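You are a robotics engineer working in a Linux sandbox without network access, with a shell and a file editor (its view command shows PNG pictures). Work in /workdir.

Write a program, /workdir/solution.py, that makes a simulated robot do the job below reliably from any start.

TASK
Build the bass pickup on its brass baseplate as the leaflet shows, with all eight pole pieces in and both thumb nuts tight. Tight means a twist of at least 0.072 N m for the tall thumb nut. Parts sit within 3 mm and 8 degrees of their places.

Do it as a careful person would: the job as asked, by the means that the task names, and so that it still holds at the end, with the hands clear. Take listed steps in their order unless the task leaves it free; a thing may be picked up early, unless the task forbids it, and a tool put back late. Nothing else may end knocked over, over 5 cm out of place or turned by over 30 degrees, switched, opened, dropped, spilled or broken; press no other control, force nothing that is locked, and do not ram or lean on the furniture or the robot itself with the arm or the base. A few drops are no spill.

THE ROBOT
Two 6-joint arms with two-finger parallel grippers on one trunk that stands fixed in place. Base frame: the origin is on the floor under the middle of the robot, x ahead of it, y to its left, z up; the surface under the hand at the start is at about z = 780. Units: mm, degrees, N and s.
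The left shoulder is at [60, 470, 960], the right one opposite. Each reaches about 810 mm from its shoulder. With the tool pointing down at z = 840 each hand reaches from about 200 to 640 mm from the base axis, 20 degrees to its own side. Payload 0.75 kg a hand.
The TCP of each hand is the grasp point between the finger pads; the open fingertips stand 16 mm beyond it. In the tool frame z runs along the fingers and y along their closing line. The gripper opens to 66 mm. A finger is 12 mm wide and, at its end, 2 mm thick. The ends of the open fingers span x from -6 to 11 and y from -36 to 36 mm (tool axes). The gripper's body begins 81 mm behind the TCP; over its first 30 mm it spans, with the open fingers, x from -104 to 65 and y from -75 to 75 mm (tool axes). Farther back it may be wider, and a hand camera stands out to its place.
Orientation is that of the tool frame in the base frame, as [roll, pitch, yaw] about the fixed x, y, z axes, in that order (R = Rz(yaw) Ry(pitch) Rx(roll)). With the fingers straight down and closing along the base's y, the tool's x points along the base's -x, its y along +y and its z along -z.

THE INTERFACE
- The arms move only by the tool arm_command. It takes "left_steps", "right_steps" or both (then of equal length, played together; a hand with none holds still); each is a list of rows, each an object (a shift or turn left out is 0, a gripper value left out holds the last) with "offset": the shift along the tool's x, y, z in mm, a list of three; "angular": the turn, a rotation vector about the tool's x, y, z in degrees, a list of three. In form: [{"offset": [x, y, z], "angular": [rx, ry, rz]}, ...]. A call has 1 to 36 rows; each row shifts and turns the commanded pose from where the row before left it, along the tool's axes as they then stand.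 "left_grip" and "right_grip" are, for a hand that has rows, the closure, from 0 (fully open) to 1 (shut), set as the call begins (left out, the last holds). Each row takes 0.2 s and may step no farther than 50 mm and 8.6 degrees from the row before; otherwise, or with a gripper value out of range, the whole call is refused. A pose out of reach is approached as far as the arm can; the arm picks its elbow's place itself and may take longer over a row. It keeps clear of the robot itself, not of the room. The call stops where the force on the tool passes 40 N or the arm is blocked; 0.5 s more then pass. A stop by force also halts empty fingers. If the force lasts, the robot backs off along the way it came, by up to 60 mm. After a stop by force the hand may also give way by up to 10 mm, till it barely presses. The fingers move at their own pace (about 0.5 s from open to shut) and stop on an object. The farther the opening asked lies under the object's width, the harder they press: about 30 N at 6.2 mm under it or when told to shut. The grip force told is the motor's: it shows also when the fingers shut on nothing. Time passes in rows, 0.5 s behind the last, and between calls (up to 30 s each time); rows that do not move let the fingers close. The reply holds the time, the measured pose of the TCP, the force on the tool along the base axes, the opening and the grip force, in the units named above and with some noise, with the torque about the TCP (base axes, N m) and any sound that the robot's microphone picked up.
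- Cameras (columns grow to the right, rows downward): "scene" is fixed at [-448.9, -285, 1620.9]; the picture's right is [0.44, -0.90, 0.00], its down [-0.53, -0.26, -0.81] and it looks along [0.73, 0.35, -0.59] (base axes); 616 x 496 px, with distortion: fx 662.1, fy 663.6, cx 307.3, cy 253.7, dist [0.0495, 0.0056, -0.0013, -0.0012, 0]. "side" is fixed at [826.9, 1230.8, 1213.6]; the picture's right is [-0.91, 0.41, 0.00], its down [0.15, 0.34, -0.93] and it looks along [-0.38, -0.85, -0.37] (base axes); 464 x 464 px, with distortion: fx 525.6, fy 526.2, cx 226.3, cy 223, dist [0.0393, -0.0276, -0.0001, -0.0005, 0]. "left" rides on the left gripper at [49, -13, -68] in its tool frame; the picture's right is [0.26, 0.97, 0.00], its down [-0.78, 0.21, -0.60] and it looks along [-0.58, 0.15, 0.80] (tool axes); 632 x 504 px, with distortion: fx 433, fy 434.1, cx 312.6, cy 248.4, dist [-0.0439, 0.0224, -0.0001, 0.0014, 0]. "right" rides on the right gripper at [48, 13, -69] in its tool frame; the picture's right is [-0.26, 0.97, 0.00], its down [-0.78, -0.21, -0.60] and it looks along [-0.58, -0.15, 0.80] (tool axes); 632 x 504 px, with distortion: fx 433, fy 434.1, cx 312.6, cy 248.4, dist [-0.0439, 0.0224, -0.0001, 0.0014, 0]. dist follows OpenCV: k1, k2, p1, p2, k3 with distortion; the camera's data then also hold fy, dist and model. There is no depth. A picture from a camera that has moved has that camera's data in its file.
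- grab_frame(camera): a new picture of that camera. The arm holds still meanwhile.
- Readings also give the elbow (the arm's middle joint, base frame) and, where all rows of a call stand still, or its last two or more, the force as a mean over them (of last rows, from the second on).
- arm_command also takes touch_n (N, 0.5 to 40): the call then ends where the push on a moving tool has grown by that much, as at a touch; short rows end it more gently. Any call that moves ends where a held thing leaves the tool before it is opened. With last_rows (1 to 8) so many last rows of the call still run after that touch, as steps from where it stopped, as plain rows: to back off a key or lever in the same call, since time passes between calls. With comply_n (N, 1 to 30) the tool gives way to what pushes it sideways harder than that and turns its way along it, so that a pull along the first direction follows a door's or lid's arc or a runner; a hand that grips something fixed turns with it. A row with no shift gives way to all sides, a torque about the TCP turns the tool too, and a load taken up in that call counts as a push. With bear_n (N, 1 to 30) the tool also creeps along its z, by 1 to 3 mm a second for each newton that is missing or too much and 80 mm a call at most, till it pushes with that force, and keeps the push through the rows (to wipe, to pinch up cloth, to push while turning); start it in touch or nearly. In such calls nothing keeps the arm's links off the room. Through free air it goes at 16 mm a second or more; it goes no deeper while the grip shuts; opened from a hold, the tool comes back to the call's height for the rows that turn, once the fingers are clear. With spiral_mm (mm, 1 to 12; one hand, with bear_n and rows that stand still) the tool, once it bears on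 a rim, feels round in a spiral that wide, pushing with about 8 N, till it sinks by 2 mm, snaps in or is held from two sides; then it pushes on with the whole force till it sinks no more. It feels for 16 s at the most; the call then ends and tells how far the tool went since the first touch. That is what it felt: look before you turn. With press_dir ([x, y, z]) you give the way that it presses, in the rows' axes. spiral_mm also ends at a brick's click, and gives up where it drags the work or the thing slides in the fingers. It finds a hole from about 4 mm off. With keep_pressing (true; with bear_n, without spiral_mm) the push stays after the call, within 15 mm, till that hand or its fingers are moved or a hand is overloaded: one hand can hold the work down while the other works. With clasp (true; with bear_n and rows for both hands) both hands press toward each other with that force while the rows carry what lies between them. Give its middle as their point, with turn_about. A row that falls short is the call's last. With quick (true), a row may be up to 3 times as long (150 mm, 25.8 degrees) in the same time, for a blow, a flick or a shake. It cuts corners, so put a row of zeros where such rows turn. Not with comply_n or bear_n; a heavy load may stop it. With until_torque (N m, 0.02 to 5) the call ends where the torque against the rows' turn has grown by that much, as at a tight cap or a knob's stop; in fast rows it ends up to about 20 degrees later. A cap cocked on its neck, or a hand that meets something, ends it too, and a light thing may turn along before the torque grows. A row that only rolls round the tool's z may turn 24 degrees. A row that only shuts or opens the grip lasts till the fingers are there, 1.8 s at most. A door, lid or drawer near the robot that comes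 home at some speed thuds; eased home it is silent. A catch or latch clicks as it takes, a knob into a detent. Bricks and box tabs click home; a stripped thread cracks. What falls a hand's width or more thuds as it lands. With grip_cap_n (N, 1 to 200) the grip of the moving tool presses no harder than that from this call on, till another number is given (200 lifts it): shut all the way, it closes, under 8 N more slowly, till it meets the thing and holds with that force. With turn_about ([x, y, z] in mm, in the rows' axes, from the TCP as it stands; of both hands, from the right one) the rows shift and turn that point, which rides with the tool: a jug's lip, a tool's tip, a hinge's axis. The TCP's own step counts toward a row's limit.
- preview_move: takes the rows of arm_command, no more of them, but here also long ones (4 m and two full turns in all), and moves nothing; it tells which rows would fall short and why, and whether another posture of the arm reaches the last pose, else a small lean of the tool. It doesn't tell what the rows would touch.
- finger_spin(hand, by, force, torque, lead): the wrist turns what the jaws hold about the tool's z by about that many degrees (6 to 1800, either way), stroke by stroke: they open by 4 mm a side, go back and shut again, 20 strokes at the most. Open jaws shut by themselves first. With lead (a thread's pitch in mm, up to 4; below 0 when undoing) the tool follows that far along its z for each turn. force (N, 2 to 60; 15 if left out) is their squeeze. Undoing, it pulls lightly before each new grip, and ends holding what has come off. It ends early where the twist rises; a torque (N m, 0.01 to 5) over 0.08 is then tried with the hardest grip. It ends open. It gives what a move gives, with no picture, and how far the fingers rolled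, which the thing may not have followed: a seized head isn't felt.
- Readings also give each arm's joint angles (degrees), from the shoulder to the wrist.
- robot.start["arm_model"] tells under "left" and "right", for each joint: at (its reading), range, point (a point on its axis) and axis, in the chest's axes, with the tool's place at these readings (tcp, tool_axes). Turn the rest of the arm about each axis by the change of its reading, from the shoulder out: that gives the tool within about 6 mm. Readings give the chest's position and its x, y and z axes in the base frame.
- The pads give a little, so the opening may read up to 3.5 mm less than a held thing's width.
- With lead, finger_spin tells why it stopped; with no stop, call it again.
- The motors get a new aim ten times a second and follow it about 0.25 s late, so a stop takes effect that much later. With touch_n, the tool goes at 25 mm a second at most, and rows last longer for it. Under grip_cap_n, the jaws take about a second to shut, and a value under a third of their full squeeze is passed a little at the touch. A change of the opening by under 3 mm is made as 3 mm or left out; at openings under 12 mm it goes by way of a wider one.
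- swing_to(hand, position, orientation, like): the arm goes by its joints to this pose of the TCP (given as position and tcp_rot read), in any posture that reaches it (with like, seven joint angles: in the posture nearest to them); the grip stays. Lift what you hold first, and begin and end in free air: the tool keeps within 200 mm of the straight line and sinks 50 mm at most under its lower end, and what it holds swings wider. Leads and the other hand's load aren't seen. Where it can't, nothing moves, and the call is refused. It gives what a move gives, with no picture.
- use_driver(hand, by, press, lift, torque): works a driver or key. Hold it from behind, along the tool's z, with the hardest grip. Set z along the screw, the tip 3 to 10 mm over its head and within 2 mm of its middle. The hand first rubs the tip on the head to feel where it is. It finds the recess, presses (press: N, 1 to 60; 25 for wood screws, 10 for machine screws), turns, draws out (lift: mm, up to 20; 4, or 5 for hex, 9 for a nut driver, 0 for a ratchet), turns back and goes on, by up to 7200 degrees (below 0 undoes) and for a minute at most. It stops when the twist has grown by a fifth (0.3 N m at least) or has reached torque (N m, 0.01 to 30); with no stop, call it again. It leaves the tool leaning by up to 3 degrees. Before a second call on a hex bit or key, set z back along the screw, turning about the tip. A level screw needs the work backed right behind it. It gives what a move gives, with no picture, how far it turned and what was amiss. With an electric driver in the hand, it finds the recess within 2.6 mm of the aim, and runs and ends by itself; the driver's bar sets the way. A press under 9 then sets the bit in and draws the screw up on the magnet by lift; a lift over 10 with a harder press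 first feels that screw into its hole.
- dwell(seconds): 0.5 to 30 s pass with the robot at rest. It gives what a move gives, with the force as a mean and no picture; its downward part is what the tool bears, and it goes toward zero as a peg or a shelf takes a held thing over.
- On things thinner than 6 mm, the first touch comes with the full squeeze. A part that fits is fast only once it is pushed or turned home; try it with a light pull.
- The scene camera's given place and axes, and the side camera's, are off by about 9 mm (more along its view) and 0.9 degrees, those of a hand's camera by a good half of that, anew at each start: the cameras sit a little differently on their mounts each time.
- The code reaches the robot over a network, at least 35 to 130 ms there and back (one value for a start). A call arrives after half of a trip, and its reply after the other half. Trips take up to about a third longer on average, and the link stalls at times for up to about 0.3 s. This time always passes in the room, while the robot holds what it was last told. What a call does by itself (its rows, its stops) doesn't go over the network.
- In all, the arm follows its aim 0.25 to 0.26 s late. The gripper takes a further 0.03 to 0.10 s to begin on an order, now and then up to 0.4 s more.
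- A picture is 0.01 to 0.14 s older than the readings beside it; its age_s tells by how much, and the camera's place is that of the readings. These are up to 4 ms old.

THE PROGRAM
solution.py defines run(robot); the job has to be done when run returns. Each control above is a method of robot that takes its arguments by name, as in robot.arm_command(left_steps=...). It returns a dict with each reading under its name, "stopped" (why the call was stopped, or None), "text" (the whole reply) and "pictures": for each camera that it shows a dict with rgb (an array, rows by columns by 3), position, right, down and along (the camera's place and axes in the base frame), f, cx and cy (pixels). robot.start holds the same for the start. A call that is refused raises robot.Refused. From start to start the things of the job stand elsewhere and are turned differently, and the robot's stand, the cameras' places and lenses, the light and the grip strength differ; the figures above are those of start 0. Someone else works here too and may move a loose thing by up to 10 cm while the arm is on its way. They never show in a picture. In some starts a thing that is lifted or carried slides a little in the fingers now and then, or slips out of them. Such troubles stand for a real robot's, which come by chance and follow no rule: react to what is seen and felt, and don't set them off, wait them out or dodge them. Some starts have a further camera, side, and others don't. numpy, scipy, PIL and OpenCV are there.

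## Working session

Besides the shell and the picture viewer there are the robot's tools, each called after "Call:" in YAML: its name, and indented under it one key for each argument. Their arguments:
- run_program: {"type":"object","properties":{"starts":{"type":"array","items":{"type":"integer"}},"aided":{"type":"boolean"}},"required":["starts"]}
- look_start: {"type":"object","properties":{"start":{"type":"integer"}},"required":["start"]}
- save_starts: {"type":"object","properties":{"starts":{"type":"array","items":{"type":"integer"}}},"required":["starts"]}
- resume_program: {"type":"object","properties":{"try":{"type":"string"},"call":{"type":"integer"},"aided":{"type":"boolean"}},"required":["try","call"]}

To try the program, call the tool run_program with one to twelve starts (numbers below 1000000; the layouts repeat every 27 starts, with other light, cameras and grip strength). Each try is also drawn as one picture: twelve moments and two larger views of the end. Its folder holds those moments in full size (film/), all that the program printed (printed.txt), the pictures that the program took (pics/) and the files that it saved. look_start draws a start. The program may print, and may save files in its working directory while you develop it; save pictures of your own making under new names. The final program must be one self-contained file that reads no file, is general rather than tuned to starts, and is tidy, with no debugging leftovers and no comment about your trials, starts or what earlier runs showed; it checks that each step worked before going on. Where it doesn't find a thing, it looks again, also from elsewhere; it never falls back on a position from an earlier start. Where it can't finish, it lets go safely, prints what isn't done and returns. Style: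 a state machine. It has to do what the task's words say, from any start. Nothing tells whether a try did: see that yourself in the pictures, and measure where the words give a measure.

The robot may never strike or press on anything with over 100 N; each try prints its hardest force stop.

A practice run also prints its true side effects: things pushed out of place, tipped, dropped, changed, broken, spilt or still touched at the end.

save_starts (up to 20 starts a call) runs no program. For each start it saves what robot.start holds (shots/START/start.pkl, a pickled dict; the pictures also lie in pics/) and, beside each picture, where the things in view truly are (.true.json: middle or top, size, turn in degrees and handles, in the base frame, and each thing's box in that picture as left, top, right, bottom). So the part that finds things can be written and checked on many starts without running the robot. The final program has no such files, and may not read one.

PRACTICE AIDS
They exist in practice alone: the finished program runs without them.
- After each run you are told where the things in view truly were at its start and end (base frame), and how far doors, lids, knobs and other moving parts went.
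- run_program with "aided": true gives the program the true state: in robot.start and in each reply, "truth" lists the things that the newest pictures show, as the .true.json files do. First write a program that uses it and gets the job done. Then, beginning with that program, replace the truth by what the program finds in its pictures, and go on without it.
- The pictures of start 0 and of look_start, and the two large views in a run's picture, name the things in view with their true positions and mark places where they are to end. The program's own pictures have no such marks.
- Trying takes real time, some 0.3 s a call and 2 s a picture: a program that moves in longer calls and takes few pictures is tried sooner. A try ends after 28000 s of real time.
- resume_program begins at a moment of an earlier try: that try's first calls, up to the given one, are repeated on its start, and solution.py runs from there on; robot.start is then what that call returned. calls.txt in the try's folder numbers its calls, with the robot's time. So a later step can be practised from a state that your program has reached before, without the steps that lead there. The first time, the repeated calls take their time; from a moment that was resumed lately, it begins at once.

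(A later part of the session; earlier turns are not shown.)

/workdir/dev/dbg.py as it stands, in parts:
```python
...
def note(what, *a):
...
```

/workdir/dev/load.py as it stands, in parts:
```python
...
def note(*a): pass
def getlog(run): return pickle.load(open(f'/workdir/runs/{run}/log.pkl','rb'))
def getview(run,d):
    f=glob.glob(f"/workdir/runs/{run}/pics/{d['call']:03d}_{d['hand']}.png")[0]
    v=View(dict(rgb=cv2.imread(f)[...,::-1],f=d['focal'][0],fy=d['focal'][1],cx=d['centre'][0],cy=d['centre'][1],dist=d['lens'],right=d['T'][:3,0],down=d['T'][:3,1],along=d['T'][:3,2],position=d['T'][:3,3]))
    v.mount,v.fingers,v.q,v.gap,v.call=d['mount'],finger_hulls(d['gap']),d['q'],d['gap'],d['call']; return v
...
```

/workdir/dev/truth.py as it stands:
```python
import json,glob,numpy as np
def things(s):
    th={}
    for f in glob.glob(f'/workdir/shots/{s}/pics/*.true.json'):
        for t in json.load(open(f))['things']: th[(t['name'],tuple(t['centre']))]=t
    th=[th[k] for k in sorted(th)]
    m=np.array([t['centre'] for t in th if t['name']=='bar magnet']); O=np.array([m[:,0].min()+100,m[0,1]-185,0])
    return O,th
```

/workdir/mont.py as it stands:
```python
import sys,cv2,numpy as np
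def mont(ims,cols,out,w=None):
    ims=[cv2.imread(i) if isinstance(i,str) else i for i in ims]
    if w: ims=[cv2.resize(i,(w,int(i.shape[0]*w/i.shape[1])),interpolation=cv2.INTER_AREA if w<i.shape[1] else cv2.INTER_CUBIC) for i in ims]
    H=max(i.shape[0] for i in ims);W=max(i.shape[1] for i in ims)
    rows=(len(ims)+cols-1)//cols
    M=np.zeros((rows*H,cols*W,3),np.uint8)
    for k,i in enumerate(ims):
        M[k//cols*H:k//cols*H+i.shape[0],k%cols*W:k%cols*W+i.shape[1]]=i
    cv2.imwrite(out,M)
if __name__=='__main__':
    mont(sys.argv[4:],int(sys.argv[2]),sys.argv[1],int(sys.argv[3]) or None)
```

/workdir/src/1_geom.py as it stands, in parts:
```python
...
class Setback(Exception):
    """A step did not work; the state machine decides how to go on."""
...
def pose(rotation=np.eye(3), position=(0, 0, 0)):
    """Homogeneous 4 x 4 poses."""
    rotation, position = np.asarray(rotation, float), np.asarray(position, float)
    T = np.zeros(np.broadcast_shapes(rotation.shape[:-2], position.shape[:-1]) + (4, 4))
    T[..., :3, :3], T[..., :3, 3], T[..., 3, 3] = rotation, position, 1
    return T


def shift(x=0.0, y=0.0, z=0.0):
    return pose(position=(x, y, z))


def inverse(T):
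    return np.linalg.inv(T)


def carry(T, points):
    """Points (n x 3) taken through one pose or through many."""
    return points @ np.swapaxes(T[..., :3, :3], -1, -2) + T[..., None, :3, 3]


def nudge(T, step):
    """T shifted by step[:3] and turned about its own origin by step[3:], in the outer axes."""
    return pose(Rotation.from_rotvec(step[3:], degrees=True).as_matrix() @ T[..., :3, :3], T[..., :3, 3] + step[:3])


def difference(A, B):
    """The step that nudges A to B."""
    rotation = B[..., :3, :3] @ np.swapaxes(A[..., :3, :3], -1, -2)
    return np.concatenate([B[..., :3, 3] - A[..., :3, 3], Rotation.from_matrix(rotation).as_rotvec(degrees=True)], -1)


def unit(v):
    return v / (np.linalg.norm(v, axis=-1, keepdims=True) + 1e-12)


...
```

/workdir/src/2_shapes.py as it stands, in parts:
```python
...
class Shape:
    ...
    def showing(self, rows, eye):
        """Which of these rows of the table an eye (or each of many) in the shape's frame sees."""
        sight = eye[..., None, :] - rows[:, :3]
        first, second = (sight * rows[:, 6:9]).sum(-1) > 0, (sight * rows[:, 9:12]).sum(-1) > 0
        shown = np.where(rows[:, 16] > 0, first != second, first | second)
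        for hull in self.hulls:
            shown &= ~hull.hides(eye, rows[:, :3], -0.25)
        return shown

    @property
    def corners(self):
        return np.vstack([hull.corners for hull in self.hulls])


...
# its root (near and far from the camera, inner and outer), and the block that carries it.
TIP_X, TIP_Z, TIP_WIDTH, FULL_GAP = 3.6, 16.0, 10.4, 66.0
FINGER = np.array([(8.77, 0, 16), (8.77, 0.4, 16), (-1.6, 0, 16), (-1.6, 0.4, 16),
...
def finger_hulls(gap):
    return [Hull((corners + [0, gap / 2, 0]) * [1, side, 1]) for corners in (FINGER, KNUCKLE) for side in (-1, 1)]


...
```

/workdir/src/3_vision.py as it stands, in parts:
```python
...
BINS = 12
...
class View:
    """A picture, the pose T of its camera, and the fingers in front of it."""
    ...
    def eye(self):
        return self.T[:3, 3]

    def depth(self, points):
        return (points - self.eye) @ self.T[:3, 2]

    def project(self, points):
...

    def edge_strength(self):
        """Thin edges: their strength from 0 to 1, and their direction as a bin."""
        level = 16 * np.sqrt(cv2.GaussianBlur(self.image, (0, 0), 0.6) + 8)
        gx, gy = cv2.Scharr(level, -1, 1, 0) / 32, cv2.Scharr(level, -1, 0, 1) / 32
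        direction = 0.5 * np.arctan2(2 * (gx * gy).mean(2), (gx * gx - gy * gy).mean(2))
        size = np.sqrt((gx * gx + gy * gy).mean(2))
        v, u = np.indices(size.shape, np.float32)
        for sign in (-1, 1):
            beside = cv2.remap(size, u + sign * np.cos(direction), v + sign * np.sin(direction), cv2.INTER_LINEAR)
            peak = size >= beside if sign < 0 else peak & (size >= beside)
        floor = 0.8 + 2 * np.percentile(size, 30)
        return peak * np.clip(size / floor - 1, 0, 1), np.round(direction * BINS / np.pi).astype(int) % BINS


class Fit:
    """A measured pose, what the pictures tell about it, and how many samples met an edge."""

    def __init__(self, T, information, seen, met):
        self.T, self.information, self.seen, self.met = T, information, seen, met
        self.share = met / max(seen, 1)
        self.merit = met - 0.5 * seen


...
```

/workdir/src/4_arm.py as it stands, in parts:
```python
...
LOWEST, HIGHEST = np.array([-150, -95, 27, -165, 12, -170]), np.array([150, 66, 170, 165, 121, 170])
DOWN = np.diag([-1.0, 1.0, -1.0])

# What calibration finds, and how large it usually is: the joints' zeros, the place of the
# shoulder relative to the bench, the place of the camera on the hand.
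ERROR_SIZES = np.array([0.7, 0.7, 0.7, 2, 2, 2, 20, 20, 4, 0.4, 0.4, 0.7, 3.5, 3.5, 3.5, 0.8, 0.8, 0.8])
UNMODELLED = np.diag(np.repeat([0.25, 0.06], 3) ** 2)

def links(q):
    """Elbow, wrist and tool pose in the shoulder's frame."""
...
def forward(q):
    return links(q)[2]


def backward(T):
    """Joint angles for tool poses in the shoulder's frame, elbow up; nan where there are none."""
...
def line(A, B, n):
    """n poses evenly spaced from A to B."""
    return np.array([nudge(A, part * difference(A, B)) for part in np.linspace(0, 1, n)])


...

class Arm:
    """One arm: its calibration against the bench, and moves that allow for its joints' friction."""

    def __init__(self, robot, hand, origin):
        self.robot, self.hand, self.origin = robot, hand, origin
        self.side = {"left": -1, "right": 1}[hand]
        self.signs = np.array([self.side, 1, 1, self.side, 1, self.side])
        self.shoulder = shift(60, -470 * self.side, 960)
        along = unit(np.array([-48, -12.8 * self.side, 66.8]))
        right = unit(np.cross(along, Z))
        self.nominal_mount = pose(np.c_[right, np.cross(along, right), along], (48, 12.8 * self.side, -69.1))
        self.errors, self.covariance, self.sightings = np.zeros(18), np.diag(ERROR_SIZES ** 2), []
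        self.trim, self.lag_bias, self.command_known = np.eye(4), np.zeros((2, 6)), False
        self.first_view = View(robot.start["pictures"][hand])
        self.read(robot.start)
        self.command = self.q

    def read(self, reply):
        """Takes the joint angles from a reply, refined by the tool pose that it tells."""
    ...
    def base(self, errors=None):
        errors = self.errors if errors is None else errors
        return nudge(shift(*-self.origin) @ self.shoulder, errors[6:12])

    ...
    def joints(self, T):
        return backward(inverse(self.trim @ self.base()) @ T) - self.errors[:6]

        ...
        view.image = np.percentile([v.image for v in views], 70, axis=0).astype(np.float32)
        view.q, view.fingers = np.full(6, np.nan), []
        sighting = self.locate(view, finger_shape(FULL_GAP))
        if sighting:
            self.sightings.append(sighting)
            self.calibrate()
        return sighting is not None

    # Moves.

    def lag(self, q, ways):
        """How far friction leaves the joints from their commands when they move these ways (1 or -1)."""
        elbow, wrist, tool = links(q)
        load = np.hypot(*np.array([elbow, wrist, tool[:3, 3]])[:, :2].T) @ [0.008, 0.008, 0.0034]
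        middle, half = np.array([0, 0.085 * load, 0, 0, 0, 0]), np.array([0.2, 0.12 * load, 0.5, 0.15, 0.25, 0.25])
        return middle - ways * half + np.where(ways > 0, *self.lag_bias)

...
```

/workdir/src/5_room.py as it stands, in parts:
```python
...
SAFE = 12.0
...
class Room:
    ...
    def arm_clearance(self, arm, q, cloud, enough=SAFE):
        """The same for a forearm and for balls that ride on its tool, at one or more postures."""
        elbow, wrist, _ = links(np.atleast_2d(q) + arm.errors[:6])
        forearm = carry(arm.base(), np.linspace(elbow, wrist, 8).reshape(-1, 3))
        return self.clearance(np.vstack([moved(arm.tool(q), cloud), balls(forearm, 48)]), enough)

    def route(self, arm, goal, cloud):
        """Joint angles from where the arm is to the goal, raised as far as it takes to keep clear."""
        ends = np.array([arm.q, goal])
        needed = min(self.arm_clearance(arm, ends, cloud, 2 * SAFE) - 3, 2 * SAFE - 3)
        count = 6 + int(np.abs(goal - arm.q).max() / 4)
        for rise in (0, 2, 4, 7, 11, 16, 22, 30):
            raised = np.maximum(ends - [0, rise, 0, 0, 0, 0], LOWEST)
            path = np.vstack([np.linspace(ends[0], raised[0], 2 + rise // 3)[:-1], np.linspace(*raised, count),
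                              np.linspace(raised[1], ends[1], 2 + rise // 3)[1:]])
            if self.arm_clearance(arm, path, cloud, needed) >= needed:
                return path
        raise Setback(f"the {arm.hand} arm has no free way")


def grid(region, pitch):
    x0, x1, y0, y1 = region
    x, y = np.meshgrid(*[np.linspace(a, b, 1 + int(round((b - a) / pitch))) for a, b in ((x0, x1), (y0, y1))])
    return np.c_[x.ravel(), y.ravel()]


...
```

View /workdir/v/a.png

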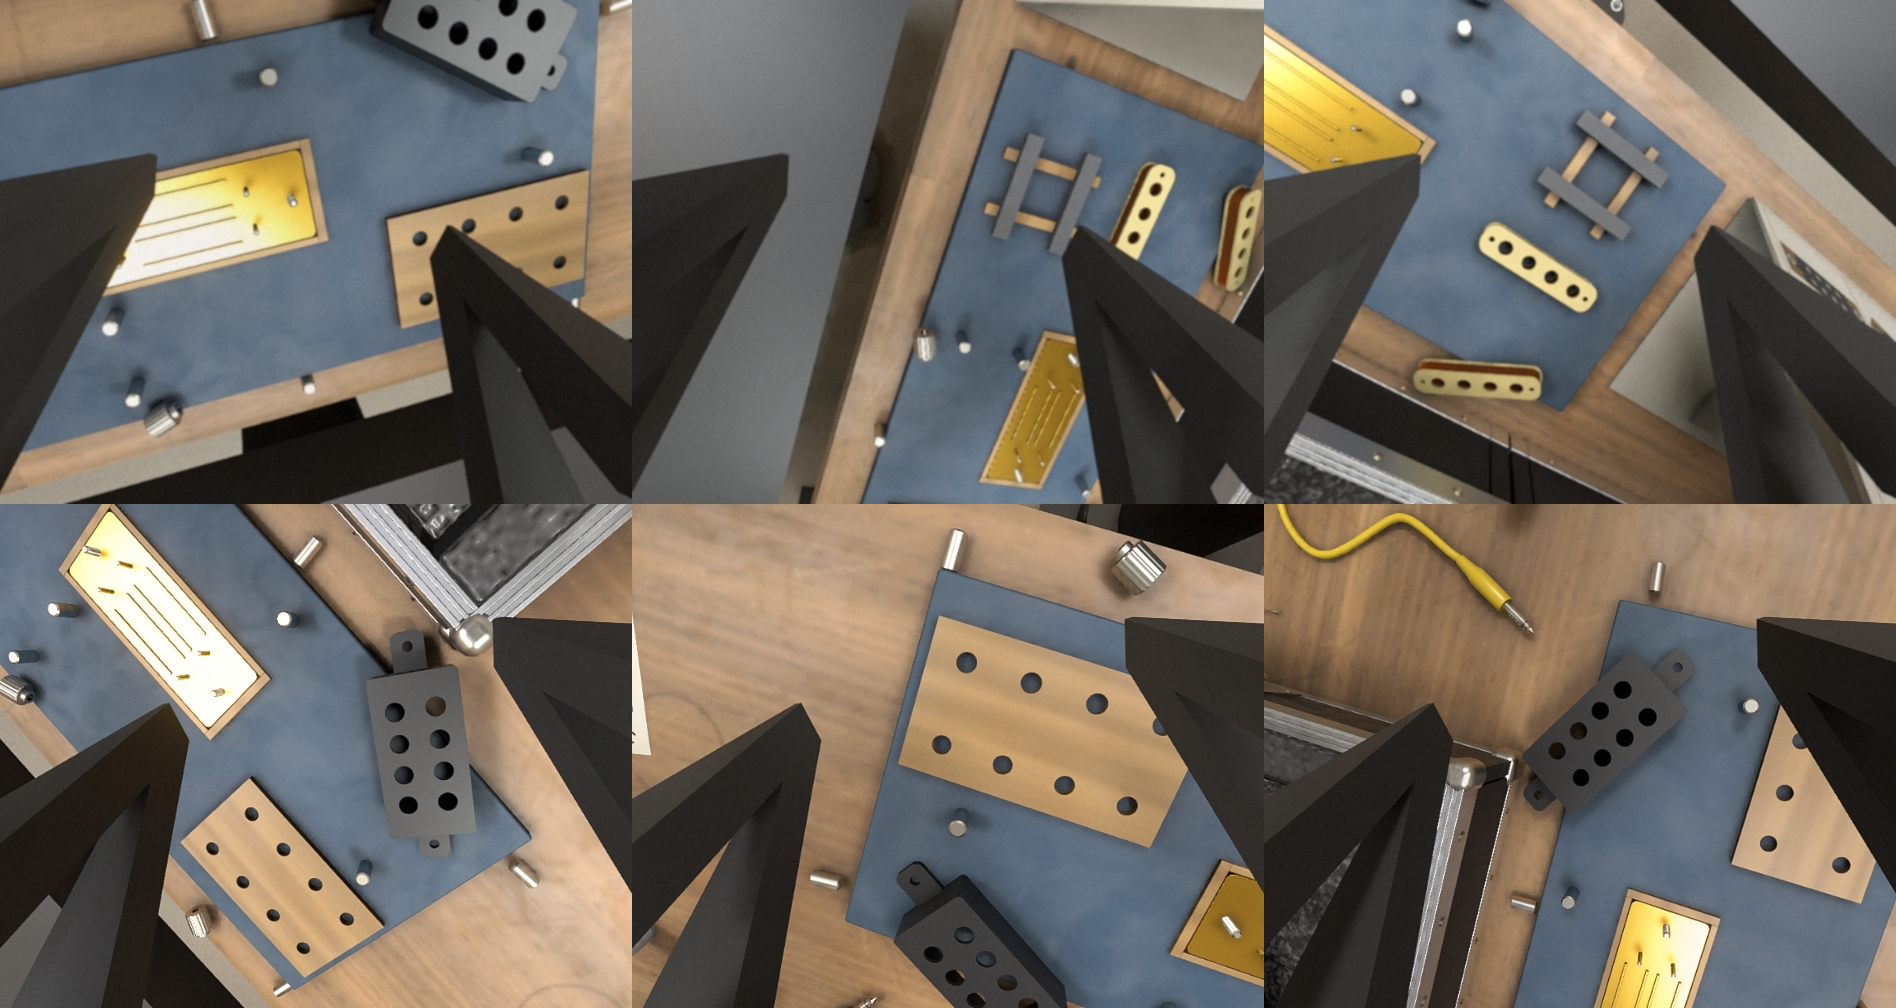

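View /workdir/v/b.png

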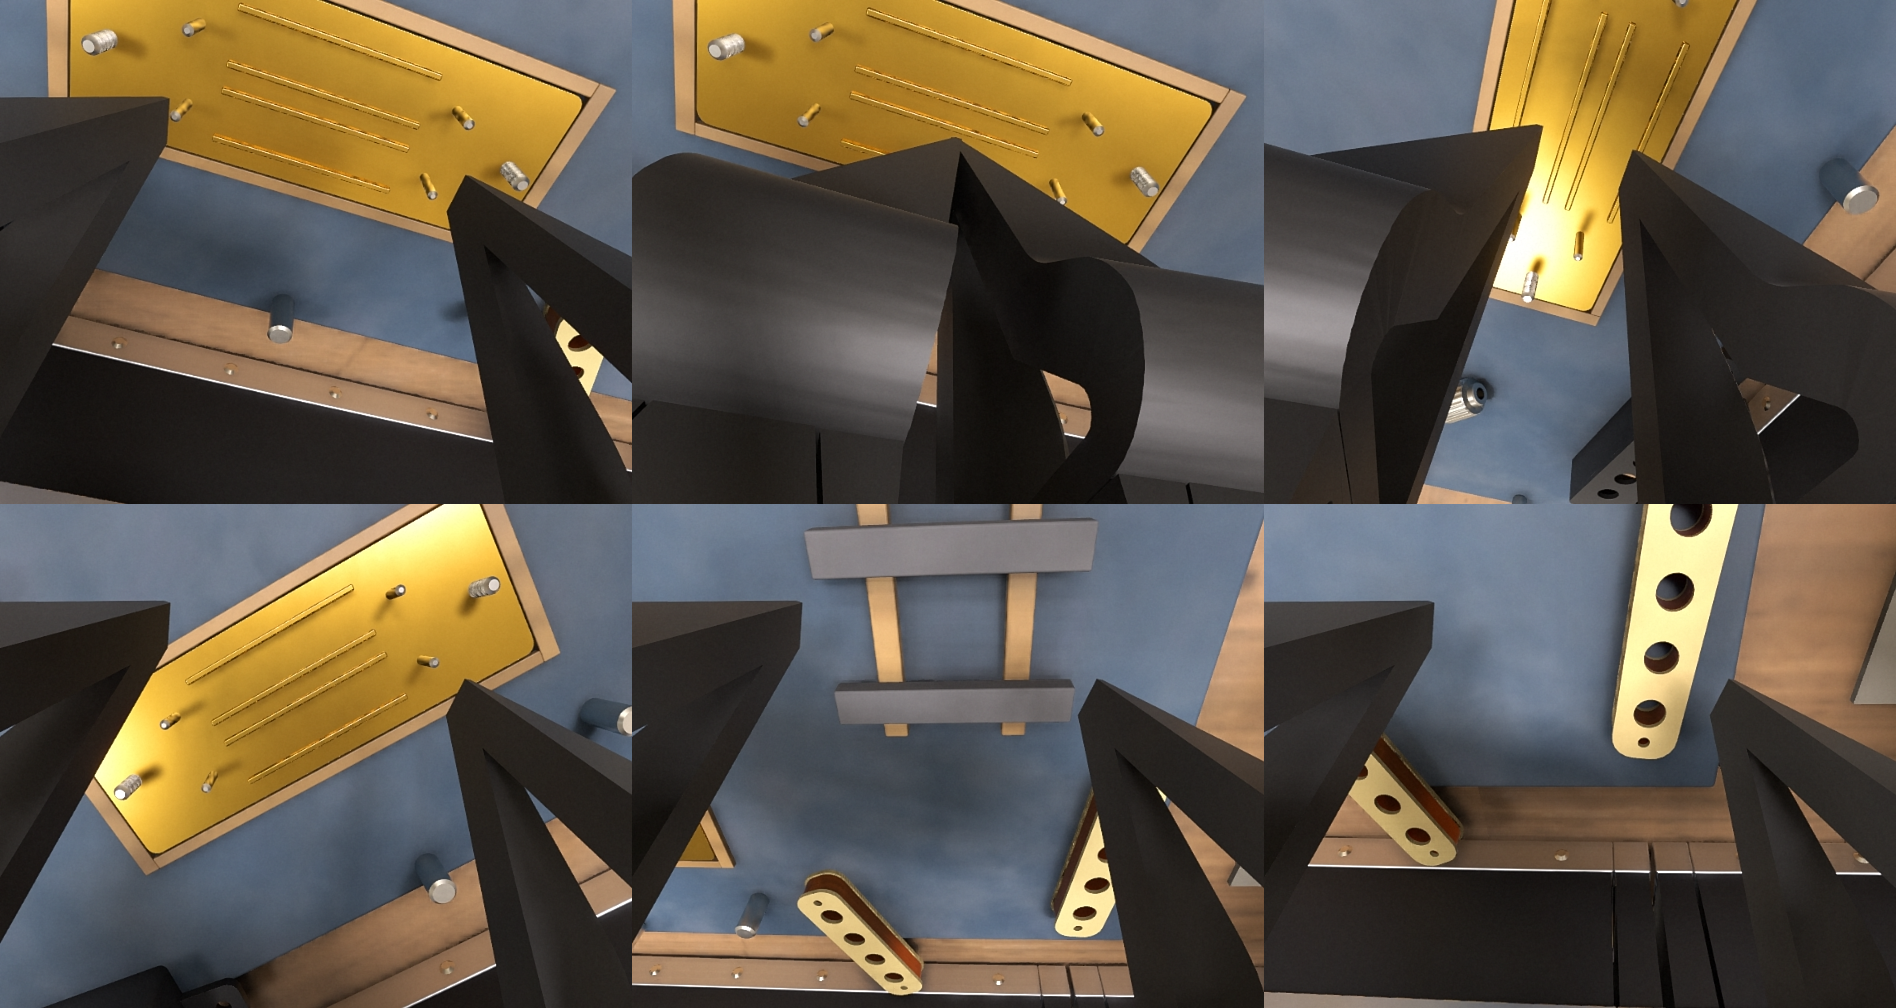

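```bash
cd /workdir && cat dev/x2.py dev/a13.py && python dev/a13.py | head -90 | cut -c1-170
```

```text
def experiment(robot):
    arm = Arm(robot, "left", np.zeros(3)); arm.resume_command()
    q0 = np.array([-50., 22, 80, 0, 78, 40])
    arm.follow(np.linspace(arm.q, arm.q - [0, 12, 0, 0, 0, 0], 5)); arm.follow(np.linspace(arm.q, q0 - [0, 12, 0, 0, 0, 0], 20)); arm.follow(np.linspace(arm.q, q0, 5))
    def go(tag, rows):
        q, c = arm.q, arm.command
        arm.send(np.array(rows)); note("keep", "x", tag, arm.command, arm.q, arm.reply["left_position"], arm.reply["left_tcp_rot"], arm.reply["time_s"])
    def swing(tag, c):
        q = arm.q; arm.q = c; arm.resume_command(); note("keep", "x", tag, arm.command, arm.q, arm.reply["left_position"], arm.reply["left_tcp_rot"], arm.reply["time_s"])
    swing("sync", q0)
    for j in (5, 4, 3):
        for k in range(22): go(f"j{j+1}", [arm.command + 0.1 * np.eye(6)[j]])
    for k in range(14): swing("swing", arm.command - 0.1 * np.eye(6)[3:].sum(0))
exec(open('dev/load.py').read())
L=[e[2:] for e in getlog('008_start19') if e[0]=='x'][:67]
C=np.array([e[1] for e in L]); Q=np.array([e[2] for e in L]); q0=C[0]
P=np.array([e[3] for e in L]); E=np.array([e[4] for e in L])
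T=shift(60,470,960)@forward(C)
for i in list(range(0,12))+list(range(22,67)):
    Rm=Rotation.from_euler('xyz',E[i],degrees=True).as_matrix()
    d=difference(T[i],pose(Rm,P[i])); A=turn(Z,-50)
    print(i,T[i,:3,3].round(1),'rad/tan/z',(d[:3]@A).round(1),'rot',(d[3:]@A).round(2),((Q[i]-C[i])*100).round().astype(int))
0 [356.4 116.8 953.8] rad/tan/z [-2.   0.3 -6.3] rot [ 0.04  1.14 -0.09] [ 0 62 25  7 26  9]
1 [356.4 116.8 953.8] rad/tan/z [-1.8  0.4 -6.6] rot [0.06 1.   0.  ] [ 2 62 31  8  9  0]
2 [356.4 116.8 953.8] rad/tan/z [-1.8  0.4 -6.7] rot [0.06 1.   0.1 ] [  2  63  31   8   8 -10]
3 [356.4 116.8 953.8] rad/tan/z [-1.9  0.3 -6.9] rot [0.06 1.   0.2 ] [  1  64  32   8   8 -21]
4 [356.4 116.8 953.8] rad/tan/z [-2.   0.4 -7. ] rot [0.06 1.   0.1 ] [ 2 64 33  7  7 -4]
5 [356.4 116.8 953.8] rad/tan/z [-2.   0.4 -7. ] rot [0.06 1.   0.1 ] [ 2 64 33  7  7 -4]
6 [356.4 116.8 953.8] rad/tan/z [-2.   0.4 -7.1] rot [0.06 1.   0.2 ] [  2  65  34   7   7 -14]
7 [356.4 116.8 953.8] rad/tan/z [-2.1  0.3 -7.1] rot [-0.01  1.06  0.3 ] [  2  63  39   4   7 -24]
8 [356.4 116.8 953.8] rad/tan/z [-2.1  0.3 -7.1] rot [-0.01  1.06  0.4 ] [  2  63  39   4   7 -34]
9 [356.4 116.8 953.8] rad/tan/z [-2.2  0.3 -7.2] rot [-0.01  1.06  0.1 ] [  1  66  38   6   8 -10]
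10 [356.4 116.8 953.8] rad/tan/z [-2.2  0.3 -7.3] rot [-0.01  1.06  0.2 ] [  1  66  38   6   7 -20]
11 [356.4 116.8 953.8] rad/tan/z [-2.2  0.3 -7.3] rot [0.06 1.14 0.31] [  1  67  38   8   9 -31]
22 [356.4 116.8 953.8] rad/tan/z [-2.2  0.3 -7.6] rot [0.08 1.14 0.31] [  0  69  41   9   3 -31]
23 [356.1 117.1 953.8] rad/tan/z [-1.8  0.3 -7.6] rot [0.08 1.04 0.31] [  0  69  41   9  -7 -31]
24 [355.9 117.4 953.8] rad/tan/z [-1.5  0.3 -7.6] rot [0.08 0.94 0.31] [  0  69  41   9 -17 -31]
25 [355.7 117.6 953.8] rad/tan/z [-1.3  0.4 -7.9] rot [0.08 0.84 0.31] [  1  67  49   9 -31 -31]
26 [355.5 117.9 953.8] rad/tan/z [-1.1  0.4 -8. ] rot [0.08 0.74 0.31] [  1  67  51   9 -40 -31]
27 [355.2 118.2 953.8] rad/tan/z [-2.8  0.5 -8.2] rot [-0.01  1.27 -0.19] [ 3 70 50  6  9 20]
28 [355.  118.4 953.8] rad/tan/z [-2.4  0.4 -8.2] rot [-0.01  1.17 -0.19] [ 2 71 50  6 -2 20]
29 [354.8 118.7 953.8] rad/tan/z [-2.   0.4 -8.2] rot [-0.01  1.07 -0.19] [  2  71  50   6 -12  20]
30 [354.6 119.  953.8] rad/tan/z [-1.7  0.5 -8.3] rot [-0.01  0.97 -0.19] [  3  71  51   6 -22  20]
31 [354.3 119.2 953.8] rad/tan/z [-1.5  0.4 -8.7] rot [-0.01  0.87 -0.19] [  2  71  60   6 -42  20]
32 [354.1 119.5 953.8] rad/tan/z [-1.3  0.  -8.7] rot [-0.01  0.77 -0.19] [ -1  69  62   4 -51  19]
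33 [353.9 119.8 953.8] rad/tan/z [-3.   0.3 -8. ] rot [-0.05  1.38 -0.17] [ 3 71 48 -1 19 20]
34 [353.7 120.  953.8] rad/tan/z [-2.6  0.3 -7.9] rot [-0.05  1.28 -0.27] [ 3 71 45 -1 14 30]
35 [353.4 120.3 953.8] rad/tan/z [-2.3  0.3 -7.9] rot [-0.05  1.18 -0.17] [ 4 71 45 -2  4 26]
36 [353.2 120.6 953.8] rad/tan/z [-1.9  0.3 -7.9] rot [-0.05  1.08 -0.17] [ 4 73 41 -2 -3 26]
37 [353.  120.8 953.8] rad/tan/z [-1.6  0.3 -7.9] rot [-0.05  0.98 -0.17] [  5  70  46  -2 -15  27]
38 [352.8 121.1 953.9] rad/tan/z [-1.3  0.3 -8.1] rot [-0.05  0.88 -0.17] [  5  71  46  -2 -26  27]
39 [352.5 121.4 953.9] rad/tan/z [-1.   0.4 -8.2] rot [-0.05  0.78 -0.17] [  5  72  47  -2 -36  27]
40 [352.3 121.6 953.9] rad/tan/z [-1.7  0.5 -7.7] rot [ 0.08  0.96 -0.27] [  2  66  49  10 -19  29]
41 [352.1 121.9 953.9] rad/tan/z [-1.5  0.5 -7.7] rot [ 0.08  0.86 -0.27] [  2  67  48  10 -23  29]
42 [351.9 122.2 953.9] rad/tan/z [-1.2  0.5 -7.7] rot [ 0.08  0.76 -0.27] [  2  67  48  10 -33  29]
43 [351.6 122.4 953.9] rad/tan/z [-0.9  0.6 -7.7] rot [ 0.15  0.74 -0.27] [  2  67  48  13 -41  28]
44 [351.4 122.7 953.9] rad/tan/z [-2.8  0.6 -7.9] rot [ 0.05  1.27 -0.25] [ 3 69 50  9  9 28]
45 [351.7 122.9 953.9] rad/tan/z [-2.7  0.2 -7.9] rot [-0.05  1.27 -0.23] [ 3 70 49 -2  9 28]
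46 [351.9 123.1 953.9] rad/tan/z [-2.6 -0.1 -7.8] rot [-0.15  1.27 -0.2 ] [  4  69  48 -11   9  29]
47 [352.2 123.4 953.9] rad/tan/z [-2.6 -0.3 -7.8] rot [-0.31  1.2  -0.28] [  5  71  44 -23   9  40]
48 [352.5 123.6 953.9] rad/tan/z [-2.5 -0.6 -7.7] rot [-0.41  1.2  -0.26] [  8  71  43 -35  10  41]
49 [352.7 123.8 953.9] rad/tan/z [-2.2  0.1 -7.8] rot [-0.15  1.14 -0.25] [  7  73  40 -13   6  38]
50 [353.  124.  953.9] rad/tan/z [-2.2 -0.3 -7.8] rot [-0.25  1.14 -0.23] [  7  73  40 -23   6  38]
51 [353.3 124.2 953.9] rad/tan/z [-2.1 -0.5 -7.8] rot [-0.35  1.14 -0.21] [  8  72  42 -33   0  38]
52 [353.5 124.5 953.9] rad/tan/z [-2.1 -0.9 -7.8] rot [-0.44  1.14 -0.19] [  8  72  42 -43   0  38]
53 [353.8 124.7 953.9] rad/tan/z [-2.  -1.2 -7.8] rot [-0.54  1.14 -0.16] [  9  73  41 -52   0  38]
54 [354.1 124.9 954. ] rad/tan/z [-2.1 -0.5 -7.7] rot [-0.36  1.16 -0.25] [  8  71  42 -32   2  40]
55 [354.3 125.1 954. ] rad/tan/z [-2.1 -0.7 -7.7] rot [-0.38  1.09 -0.23] [  8  70  42 -39   0  40]
56 [354.6 125.3 954. ] rad/tan/z [-2.1 -1.1 -7.7] rot [-0.48  1.09 -0.21] [  8  70  42 -49   0  40]
57 [354.9 125.6 954. ] rad/tan/z [-2.5  0.6 -7.6] rot [-0.16  1.25 -0.19] [ 12  71  39 -12  17  38]
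58 [355.1 125.8 954. ] rad/tan/z [-2.4  0.3 -7.6] rot [-0.19  1.32 -0.17] [ 11  73  38 -14  19  36]
59 [355.4 126.  954. ] rad/tan/z [-2.4 -0.  -7.5] rot [-0.28  1.18 -0.16] [ 10  70  38 -24  15  36]
60 [355.6 126.2 954. ] rad/tan/z [-2.3 -0.4 -7.4] rot [-0.38  1.18 -0.13] [ 11  73  32 -34  17  36]
61 [355.9 126.4 954. ] rad/tan/z [-2.2 -0.6 -7.4] rot [-0.47  1.18 -0.11] [ 11  73  31 -44  17  37]
62 [356.2 126.7 954. ] rad/tan/z [-2.   0.2 -7.4] rot [-0.21  1.13 -0.2 ] [ 12  73  32 -20   9  39]
63 [356.4 126.9 954. ] rad/tan/z [-1.9 -0.  -7.4] rot [-0.31  1.13 -0.18] [ 12  73  31 -30   9  39]
64 [356.7 127.1 954. ] rad/tan/z [-1.8 -0.3 -7.4] rot [-0.41  1.13 -0.16] [ 13  76  28 -40   9  39]
65 [357.  127.3 954.1] rad/tan/z [-1.8 -0.6 -7.5] rot [-0.51  1.13 -0.14] [ 13  76  28 -50   9  39]
66 [357.2 127.5 954.1] rad/tan/z [-1.8  0.8 -7.5] rot [-0.11  1.08 -0.24] [13 76 28 -9  7 40]
```

```bash
cd /workdir && rm -f dev/fit0.pkl dev/fit1.pkl && python - <<'EOF'
import re
p='src/4_arm.py'; s=open(p).read()
i=s.index("    # Moves.")
s=s[:i]+'''    # Moves. The aim is the commanded pose in the shoulder's frame, or None after a stop.

    def send(self, aims, gap=None, **options):
        """Plays commanded poses, a row each or more where they lie far apart. Tells whether all were played."""
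        poses = [self.aim]
        for aim in aims:
            step = difference(poses[-1], aim)
            parts = int(max(np.linalg.norm(step[:3]) / 48, np.linalg.norm(step[3:]) / 8.4)) + 1
            poses.extend(line(poses[-1], aim, parts + 1)[1:])
        steps = difference(np.eye(4), inverse(poses[:-1]) @ poses[1:])
        rows = [{"offset": step[:3].tolist(), "angular": step[3:].tolist()} for step in steps]
        if gap is not None:
            options[f"{self.hand}_grip"] = float(np.clip(1 - gap / FULL_GAP, 0, 1))
        for first in range(0, len(rows), 36):
            self.read(self.robot.arm_command(**{f"{self.hand}_steps": rows[first:first + 36]}, **options))
            if self.reply["stopped"]:
                note("stopped", self.reply["stopped"])  #dev
                self.aim = None
                return False
        self.aim = poses[-1]
        note("sent", self)  #dev
        return True

    def take_aim(self):
        """The aim; if it is not known, the arm is first told to stay where it is."""
        if self.aim is None:
            q = self.q - lag(self.q, np.zeros(6))
            T = self.shoulder @ forward(q)
            self.read(self.robot.swing_to(hand=self.hand, position=T[:3, 3].tolist(),
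                                          orientation=Rotation.from_matrix(T[:3, :3]).as_euler("xyz", degrees=True).tolist(),
                                          like=np.insert(q * self.signs, 2, 0).tolist()))
            self.aim = forward(q)
        return self.aim

    def follow(self, path, pace=40.0, **options):
        """Goes through closely spaced joint angles at about pace mm a row, easing in and out."""
        behind = np.nan_to_num(self.q - backward(self.take_aim()))
        poses = forward(path)
        steps = difference(poses[:-1], poses[1:])
        lengths = np.maximum(np.linalg.norm(steps[:, :3], axis=1) / pace, np.linalg.norm(steps[:, 3:], axis=1) / min(7.8, pace / 2))
        gone = np.r_[0, np.cumsum(lengths + 1e-6)]
        strides = np.r_[0.5, np.ones(int(np.ceil(max(gone[-1] - 1.3, 0)))), 0.55, 0.25]
        knots = np.stack([np.interp(np.cumsum(strides) / strides.sum() * gone[-1], gone, column) for column in path.T], 1)
        ways, before, commands = np.zeros(6), self.q, []
        for knot in knots:
            moving = np.abs(knot - before) > 0.03
            ways, before = np.where(moving, np.sign(knot - before), ways), np.where(moving, knot, before)
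            if not commands:
                commands.append(self.q - 0.8 * lag(self.q, ways) - 0.2 * behind)
            commands.append(knot - lag(knot, ways))
        if not self.send(forward(np.array(commands)), **options):
            raise Setback(f"the {self.hand} arm was stopped on its way")
        note("move", self, path[-1], ways, pace)  #dev

    def straight(self, T, pace=12.0, **options):
        path = self.joints(line(self.tool(), T, 12))
        if not np.isfinite(path).all():
            raise Setback(f"the {self.hand} arm cannot reach along its way")
        self.follow(path, pace, **options)

    def glide(self, shifts, **options):
        """Shifts the aim by each of these vectors (bench axes, from where it is) without turning it."""
        aim = self.take_aim()
        return self.send(pose(aim[:3, :3], aim[:3, 3] + np.array(shifts) @ self.base()[:3, :3]), **options)

    def settle(self, T, way, tolerance, point=PINCH, twist=1.5, tries=5):
        """Brings a point of the tool to where it is at pose T, with every joint ready to go on along way.

        Friction makes small corrections unreliable, but a run-up that is repeated ends alike each
        time, so each run-up is shifted by what the last one missed.
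        """
        handle = shift(*point)
        across = unit(np.cross(Z, T[:3, 3] - self.base()[:3, 3]))
        aside = -6 * across * (1 if across @ way > -0.02 else -1)
        for attempt in range(tries):
            miss = difference(self.tool() @ handle, T @ handle)
            if np.linalg.norm(miss[3:]) > twist / 2 and attempt < tries - 2:
                turned = np.r_[0, 0, 0, miss[3:] @ self.base()[:3, :3]]
                self.send([nudge(shift(*-8 * way @ self.base()[:3, :3]) @ self.take_aim() @ handle, turned) @ inverse(handle)])
                miss[:3] += 8 * way
            self.glide(miss[:3] + np.array([-20 * way, -20 * way + aside, -11 * way, -5 * way, -1.5 * way, 0 * way]))
            miss = difference(self.tool() @ handle, T @ handle)
            note("settle", miss)  #dev
            along = miss[:3] @ way
            if np.linalg.norm(miss[:3] - along * way) < tolerance and abs(along) < 1 and np.linalg.norm(miss[3:]) < twist:
                return True
        return False

    def grip(self, gap, **options):
        self.glide([np.zeros(3)], gap=gap, **options)
'''
s=s.replace('''        self.trim, self.lag_bias, self.command_known = np.eye(4), np.zeros((2, 6)), False
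        self.first_view = View(robot.start["pictures"][hand])
        self.read(robot.start)
        self.command = self.q
''','''        self.trim, self.aim = np.eye(4), None
        self.first_view = View(robot.start["pictures"][hand])
        self.read(robot.start)
''')
s=s.replace('''class Arm:
''','''def lag(q, ways):
    """How far weight and friction leave the joints from their commands when they move these ways (1, 0 or -1)."""
    elbow, wrist, tool = links(np.vstack([q, q + 0.01 * np.eye(6)]))
    energy = np.c_[elbow[:, 2], wrist[:, 2], tool[:, 2, 3]] @ MASSES * 9.81e-3
    torque = (energy[0] - energy[1:]) / np.radians(0.01)
    return SAG * torque - ways * (PLAY + PLAY_UNDER_LOAD * np.abs(torque))


class Arm:
''')
s=s.replace('''DOWN = np.diag([-1.0, 1.0, -1.0])
''','''DOWN = np.diag([-1.0, 1.0, -1.0])

# The joints' softness: masses (kg) at elbow, wrist and tool; degrees of sag and of play, fixed and per N m.
MASSES = np.array([0.819, 0.828, 0.343])
SAG, PLAY, PLAY_UNDER_LOAD = np.array([[0, 0.165, 0.11, 1.1, 0.85, 0], [0.2, 0, 0, 0.13, 0.17, 0.17], [0, 0.115, 0.11, 0, 0, 0]])
''')
open(p,'w').write(s)
p='src/2_shapes.py'; s=open(p).read()
s=s.replace("TIP_X, TIP_Z, TIP_WIDTH, FULL_GAP = 3.6, 16.0, 10.4, 66.0","PINCH, TIP_WIDTH, FULL_GAP = np.array([3.6, 0.0, 16.0]), 10.4, 66.0")
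s=s.replace("    return s\n\n\n\nOPEN_FINGERS = finger_hulls(FULL_GAP)\n","    return s\n\n\nOPEN_FINGERS = finger_hulls(FULL_GAP)\n\n")
open(p,'w').write(s)
EOF
python - <<'EOF'
import pickle
d=pickle.load(open('/workdir/shots/0/start.pkl','rb'))
print({k:(v['range'] if isinstance(v,dict) and 'range' in v else None) for k,v in d['arm_model']['left'].items()} if isinstance(d['arm_model']['left'],dict) else d['arm_model']['left'])
print(str(d['arm_model']['left'])[:1500])
EOF
grep -n "Setback\|Error" runs/006_start17/printed.txt | head; ls runs/006_start17/pics/*.png | tail -8
```

```text
{'at': None, 'range': None, 'point': None, 'axis': None, 'slides': None, 'tcp': None, 'tool_axes': None}
{'at': [11.67, -4.55, 0.01, 100.26, 0.08, 85.06, 11.59], 'range': [[-175.0, 175.0], [-104.0, 70.0], [0.0, 0.0], [2.0, 178.0], [-175.0, 175.0], [-105.0, 126.0], [-175.0, 175.0]], 'point': [[60.0, 470.0, -48.0], [60.0, 470.0, 0.0], [60.0, 470.0, 0.0], [94.8, 462.8, 303.8], [289.7, 422.5, 283.9], [387.2, 402.4, 273.9], [385.7, 402.5, 169.2]], 'axis': [[0.0, 0.0, -1.0], [0.2023, 0.9793, 0.0], [0.0, 0.0, 0.0], [0.2023, 0.9793, 0.0], [-0.9745, 0.2013, 0.0994], [0.2022, 0.9793, -0.0014], [0.0134, -0.0013, 0.9999]], 'slides': [False, False, False, False, False, False, False], 'tcp': [384.5, 402.7, 74.2], 'tool_axes': [[-0.9999, 0.0006, 0.0126], [0.0006, 1.0, 0.0013], [-0.0126, 0.0013, -0.9999]]}
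20:    raise Setback(f"the {arm.hand} arm has no free way")
21:<run_path>.Setback: the left arm has no free way
runs/006_start17/pics/000_left.png
runs/006_start17/pics/000_right.png
runs/006_start17/pics/000_scene.png
runs/006_start17/pics/000_side.png
runs/006_start17/pics/008_left.png
runs/006_start17/pics/011_left.png
runs/006_start17/pics/014_left.png
```

```bash
cd /workdir && python - <<'EOF'
p='src/5_room.py'; s=open(p).read()
old=s[s.index("    def route(self"):s.index("def grid(")]
new='''    def route(self, arm, goal, cloud, rng):
        """Joint angles from where the arm is to the goal, raised and bent as far as it takes to keep clear."""
        ends = np.array([arm.q, goal])
        needed = min(self.arm_clearance(arm, ends, cloud, 2 * SAFE) - 3, 2 * SAFE - 3)
        detours = [np.outer([rise, rise], -np.eye(6)[1]) for rise in (0, 2, 4, 7, 11, 16, 22, 30)]
        detours += [rng.normal(-np.eye(6)[1], [0.6, 0.6, 1, 1, 1, 0], (2, 6)) * size for size in np.linspace(4, 25, 120)]
        for detour in detours:
            corners = [arm.q, *np.clip(ends + detour, np.minimum(LOWEST, ends), np.maximum(HIGHEST, ends)), goal]
            legs = [np.linspace(a, b, 2 + int(np.abs(b - a).max() / 3))[1:] for a, b in zip(corners, corners[1:])]
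            if all(self.arm_clearance(arm, legs[k], cloud, needed) >= needed for k in (0, 2, 1)):
                return np.vstack([arm.q, *legs])
        raise Setback(f"the {arm.hand} arm has no free way")


'''
s=s.replace(old,new)
open(p,'w').write(s)
p='src/3_vision.py'; s=open(p).read()
old=s[s.index("    def edge_strength"):s.index("class Fit:")]
new='''    def thin_edges(self):
        """For each pixel on an edge the bin of the edge's direction, and -1 elsewhere."""
        level = 16 * np.sqrt(cv2.GaussianBlur(self.image, (0, 0), 0.6) + 8)
        gx, gy = cv2.Scharr(level, -1, 1, 0) / 32, cv2.Scharr(level, -1, 0, 1) / 32
        direction = 0.5 * np.arctan2(2 * (gx * gy).mean(2), (gx * gx - gy * gy).mean(2))
        size = np.sqrt((gx * gx + gy * gy).mean(2))
        v, u = np.indices(size.shape, np.float32)
        peak = size > 1.0 + 2.5 * np.percentile(size, 30)
        for sign in (-1, 1):
            peak &= size >= cv2.remap(size, u + sign * np.cos(direction), v + sign * np.sin(direction), cv2.INTER_LINEAR)
        return np.where(peak, np.round(direction * BINS / np.pi) % BINS, -1).astype(np.int8)

    def silhouette(self, hulls, T, grown):
        """The pixels that solids at a pose cover, grown by so many pixels."""
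        mask = np.zeros(self.rgb.shape[:2], np.uint8)
        for hull in hulls:
            corners = carry(T, hull.corners)
            corners = np.linspace(corners, corners[np.argmax(self.depth(corners))], 8).reshape(-1, 3)
            corners = corners[self.depth(corners) > 10]
            if len(corners) > 2:
                cv2.fillConvexPoly(mask, cv2.convexHull(np.round(self.project(corners)).astype(np.int32)), 1)
        return cv2.dilate(mask, np.ones((2 * grown + 1,) * 2)) > 0


'''
s=s.replace(old,new)
open(p,'w').write(s)
EOF
cat > dev/d1.py <<'EOF'
exec(open('dev/load.py').read())
ims=[]
for run,ks in (('006_start19',(0,4,6)),('006_start1',(1,3,8))):
    S=[e for e in getlog(run) if e[0]=='survey'][0][2]
    for k in ks:
        v=getview(run,S[k]); e=v.thin_edges(); im=np.ascontiguousarray(v.rgb[...,::-1])//2+40
        im[v.silhouette(v.fingers,v.T@inverse(v.mount),3)]=(0,0,60)
        im[e>=0]=255; ims.append(im)
mont(ims,3,'v/a.png',None)
EOF
python dev/d1.py
```

```text
Traceback (most recent call last):
  File "/workdir/dev/d1.py", line 6, in <module>
    v=getview(run,S[k]); e=v.thin_edges(); im=np.ascontiguousarray(v.rgb[...,::-1])//2+40
  File "<string>", line 10, in getview
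IndexError: list index out of range
```

View /workdir/v/a.png

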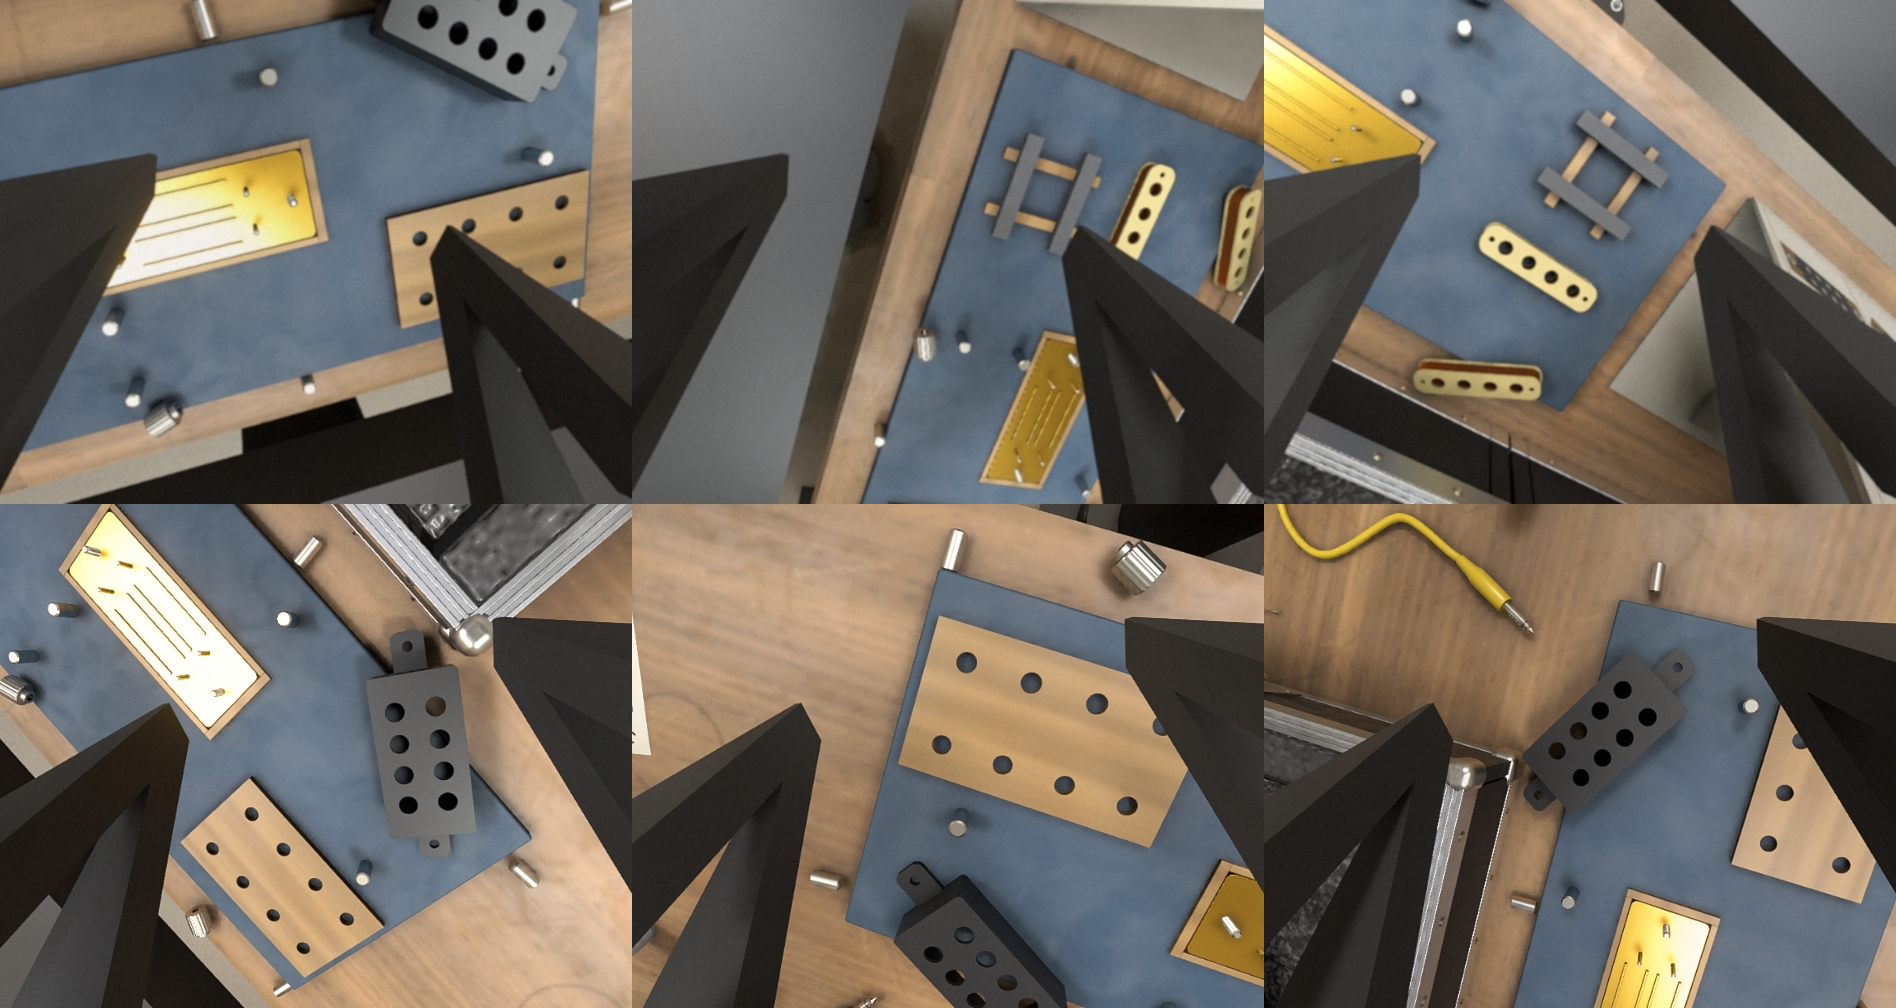

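```bash
cd /workdir && python - <<'EOF'
exec(open('dev/load.py').read())
print([ (d['call'],d['hand']) for e in getlog('006_start19') if e[0]=='survey' for d in e[2]])
EOF
head -16 runs/006_start19/calls.txt | cut -c1-120
```

```text
[(7, 'left'), (9, 'left'), (11, 'left'), (13, 'left'), (15, 'left'), (17, 'left'), (20, 'right'), (22, 'right'), (24, 'right'), (26, 'right'), (28, 'right'), (30, 'right')]
1 0.9 s swing_to
2 2.5 s arm_command
3 3.4 s swing_to
4 5.0 s arm_command
5 8.3 s arm_command
6 17.2 s arm_command
7 17.3 s grab_frame
8 22.3 s arm_command
9 22.4 s grab_frame
10 25.0 s arm_command
11 25.1 s grab_frame
12 29.1 s arm_command
13 29.3 s grab_frame
14 31.2 s arm_command
15 31.3 s grab_frame
16 34.6 s arm_command
```

```bash
cd /workdir && python - <<'EOF'
p='dev/load.py'; s=open(p).read()
s=s.replace('''def getlog(run): return pickle.load(open(f'/workdir/runs/{run}/log.pkl','rb'))''','''import functools
@functools.lru_cache(None)
def getlog(run): return pickle.load(open(f'/workdir/runs/{run}/log.pkl','rb'))
@functools.lru_cache(None)
def picfiles(run):
    fs=sorted(glob.glob(f"/workdir/runs/{run}/pics/*.png"),key=lambda f:int(os.path.basename(f).split('_')[0]))
    return dict(zip([e[1] for e in getlog(run) if e[0]=='view'][::-1],fs[::-1]))''')
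s=s.replace('''f=glob.glob(f"/workdir/runs/{run}/pics/{d['call']:03d}_{d['hand']}.png")[0]''','''f=picfiles(run)[d['call']]''')
open(p,'w').write(s)
EOF
python dev/d1.py
```

```text
(no output)
```

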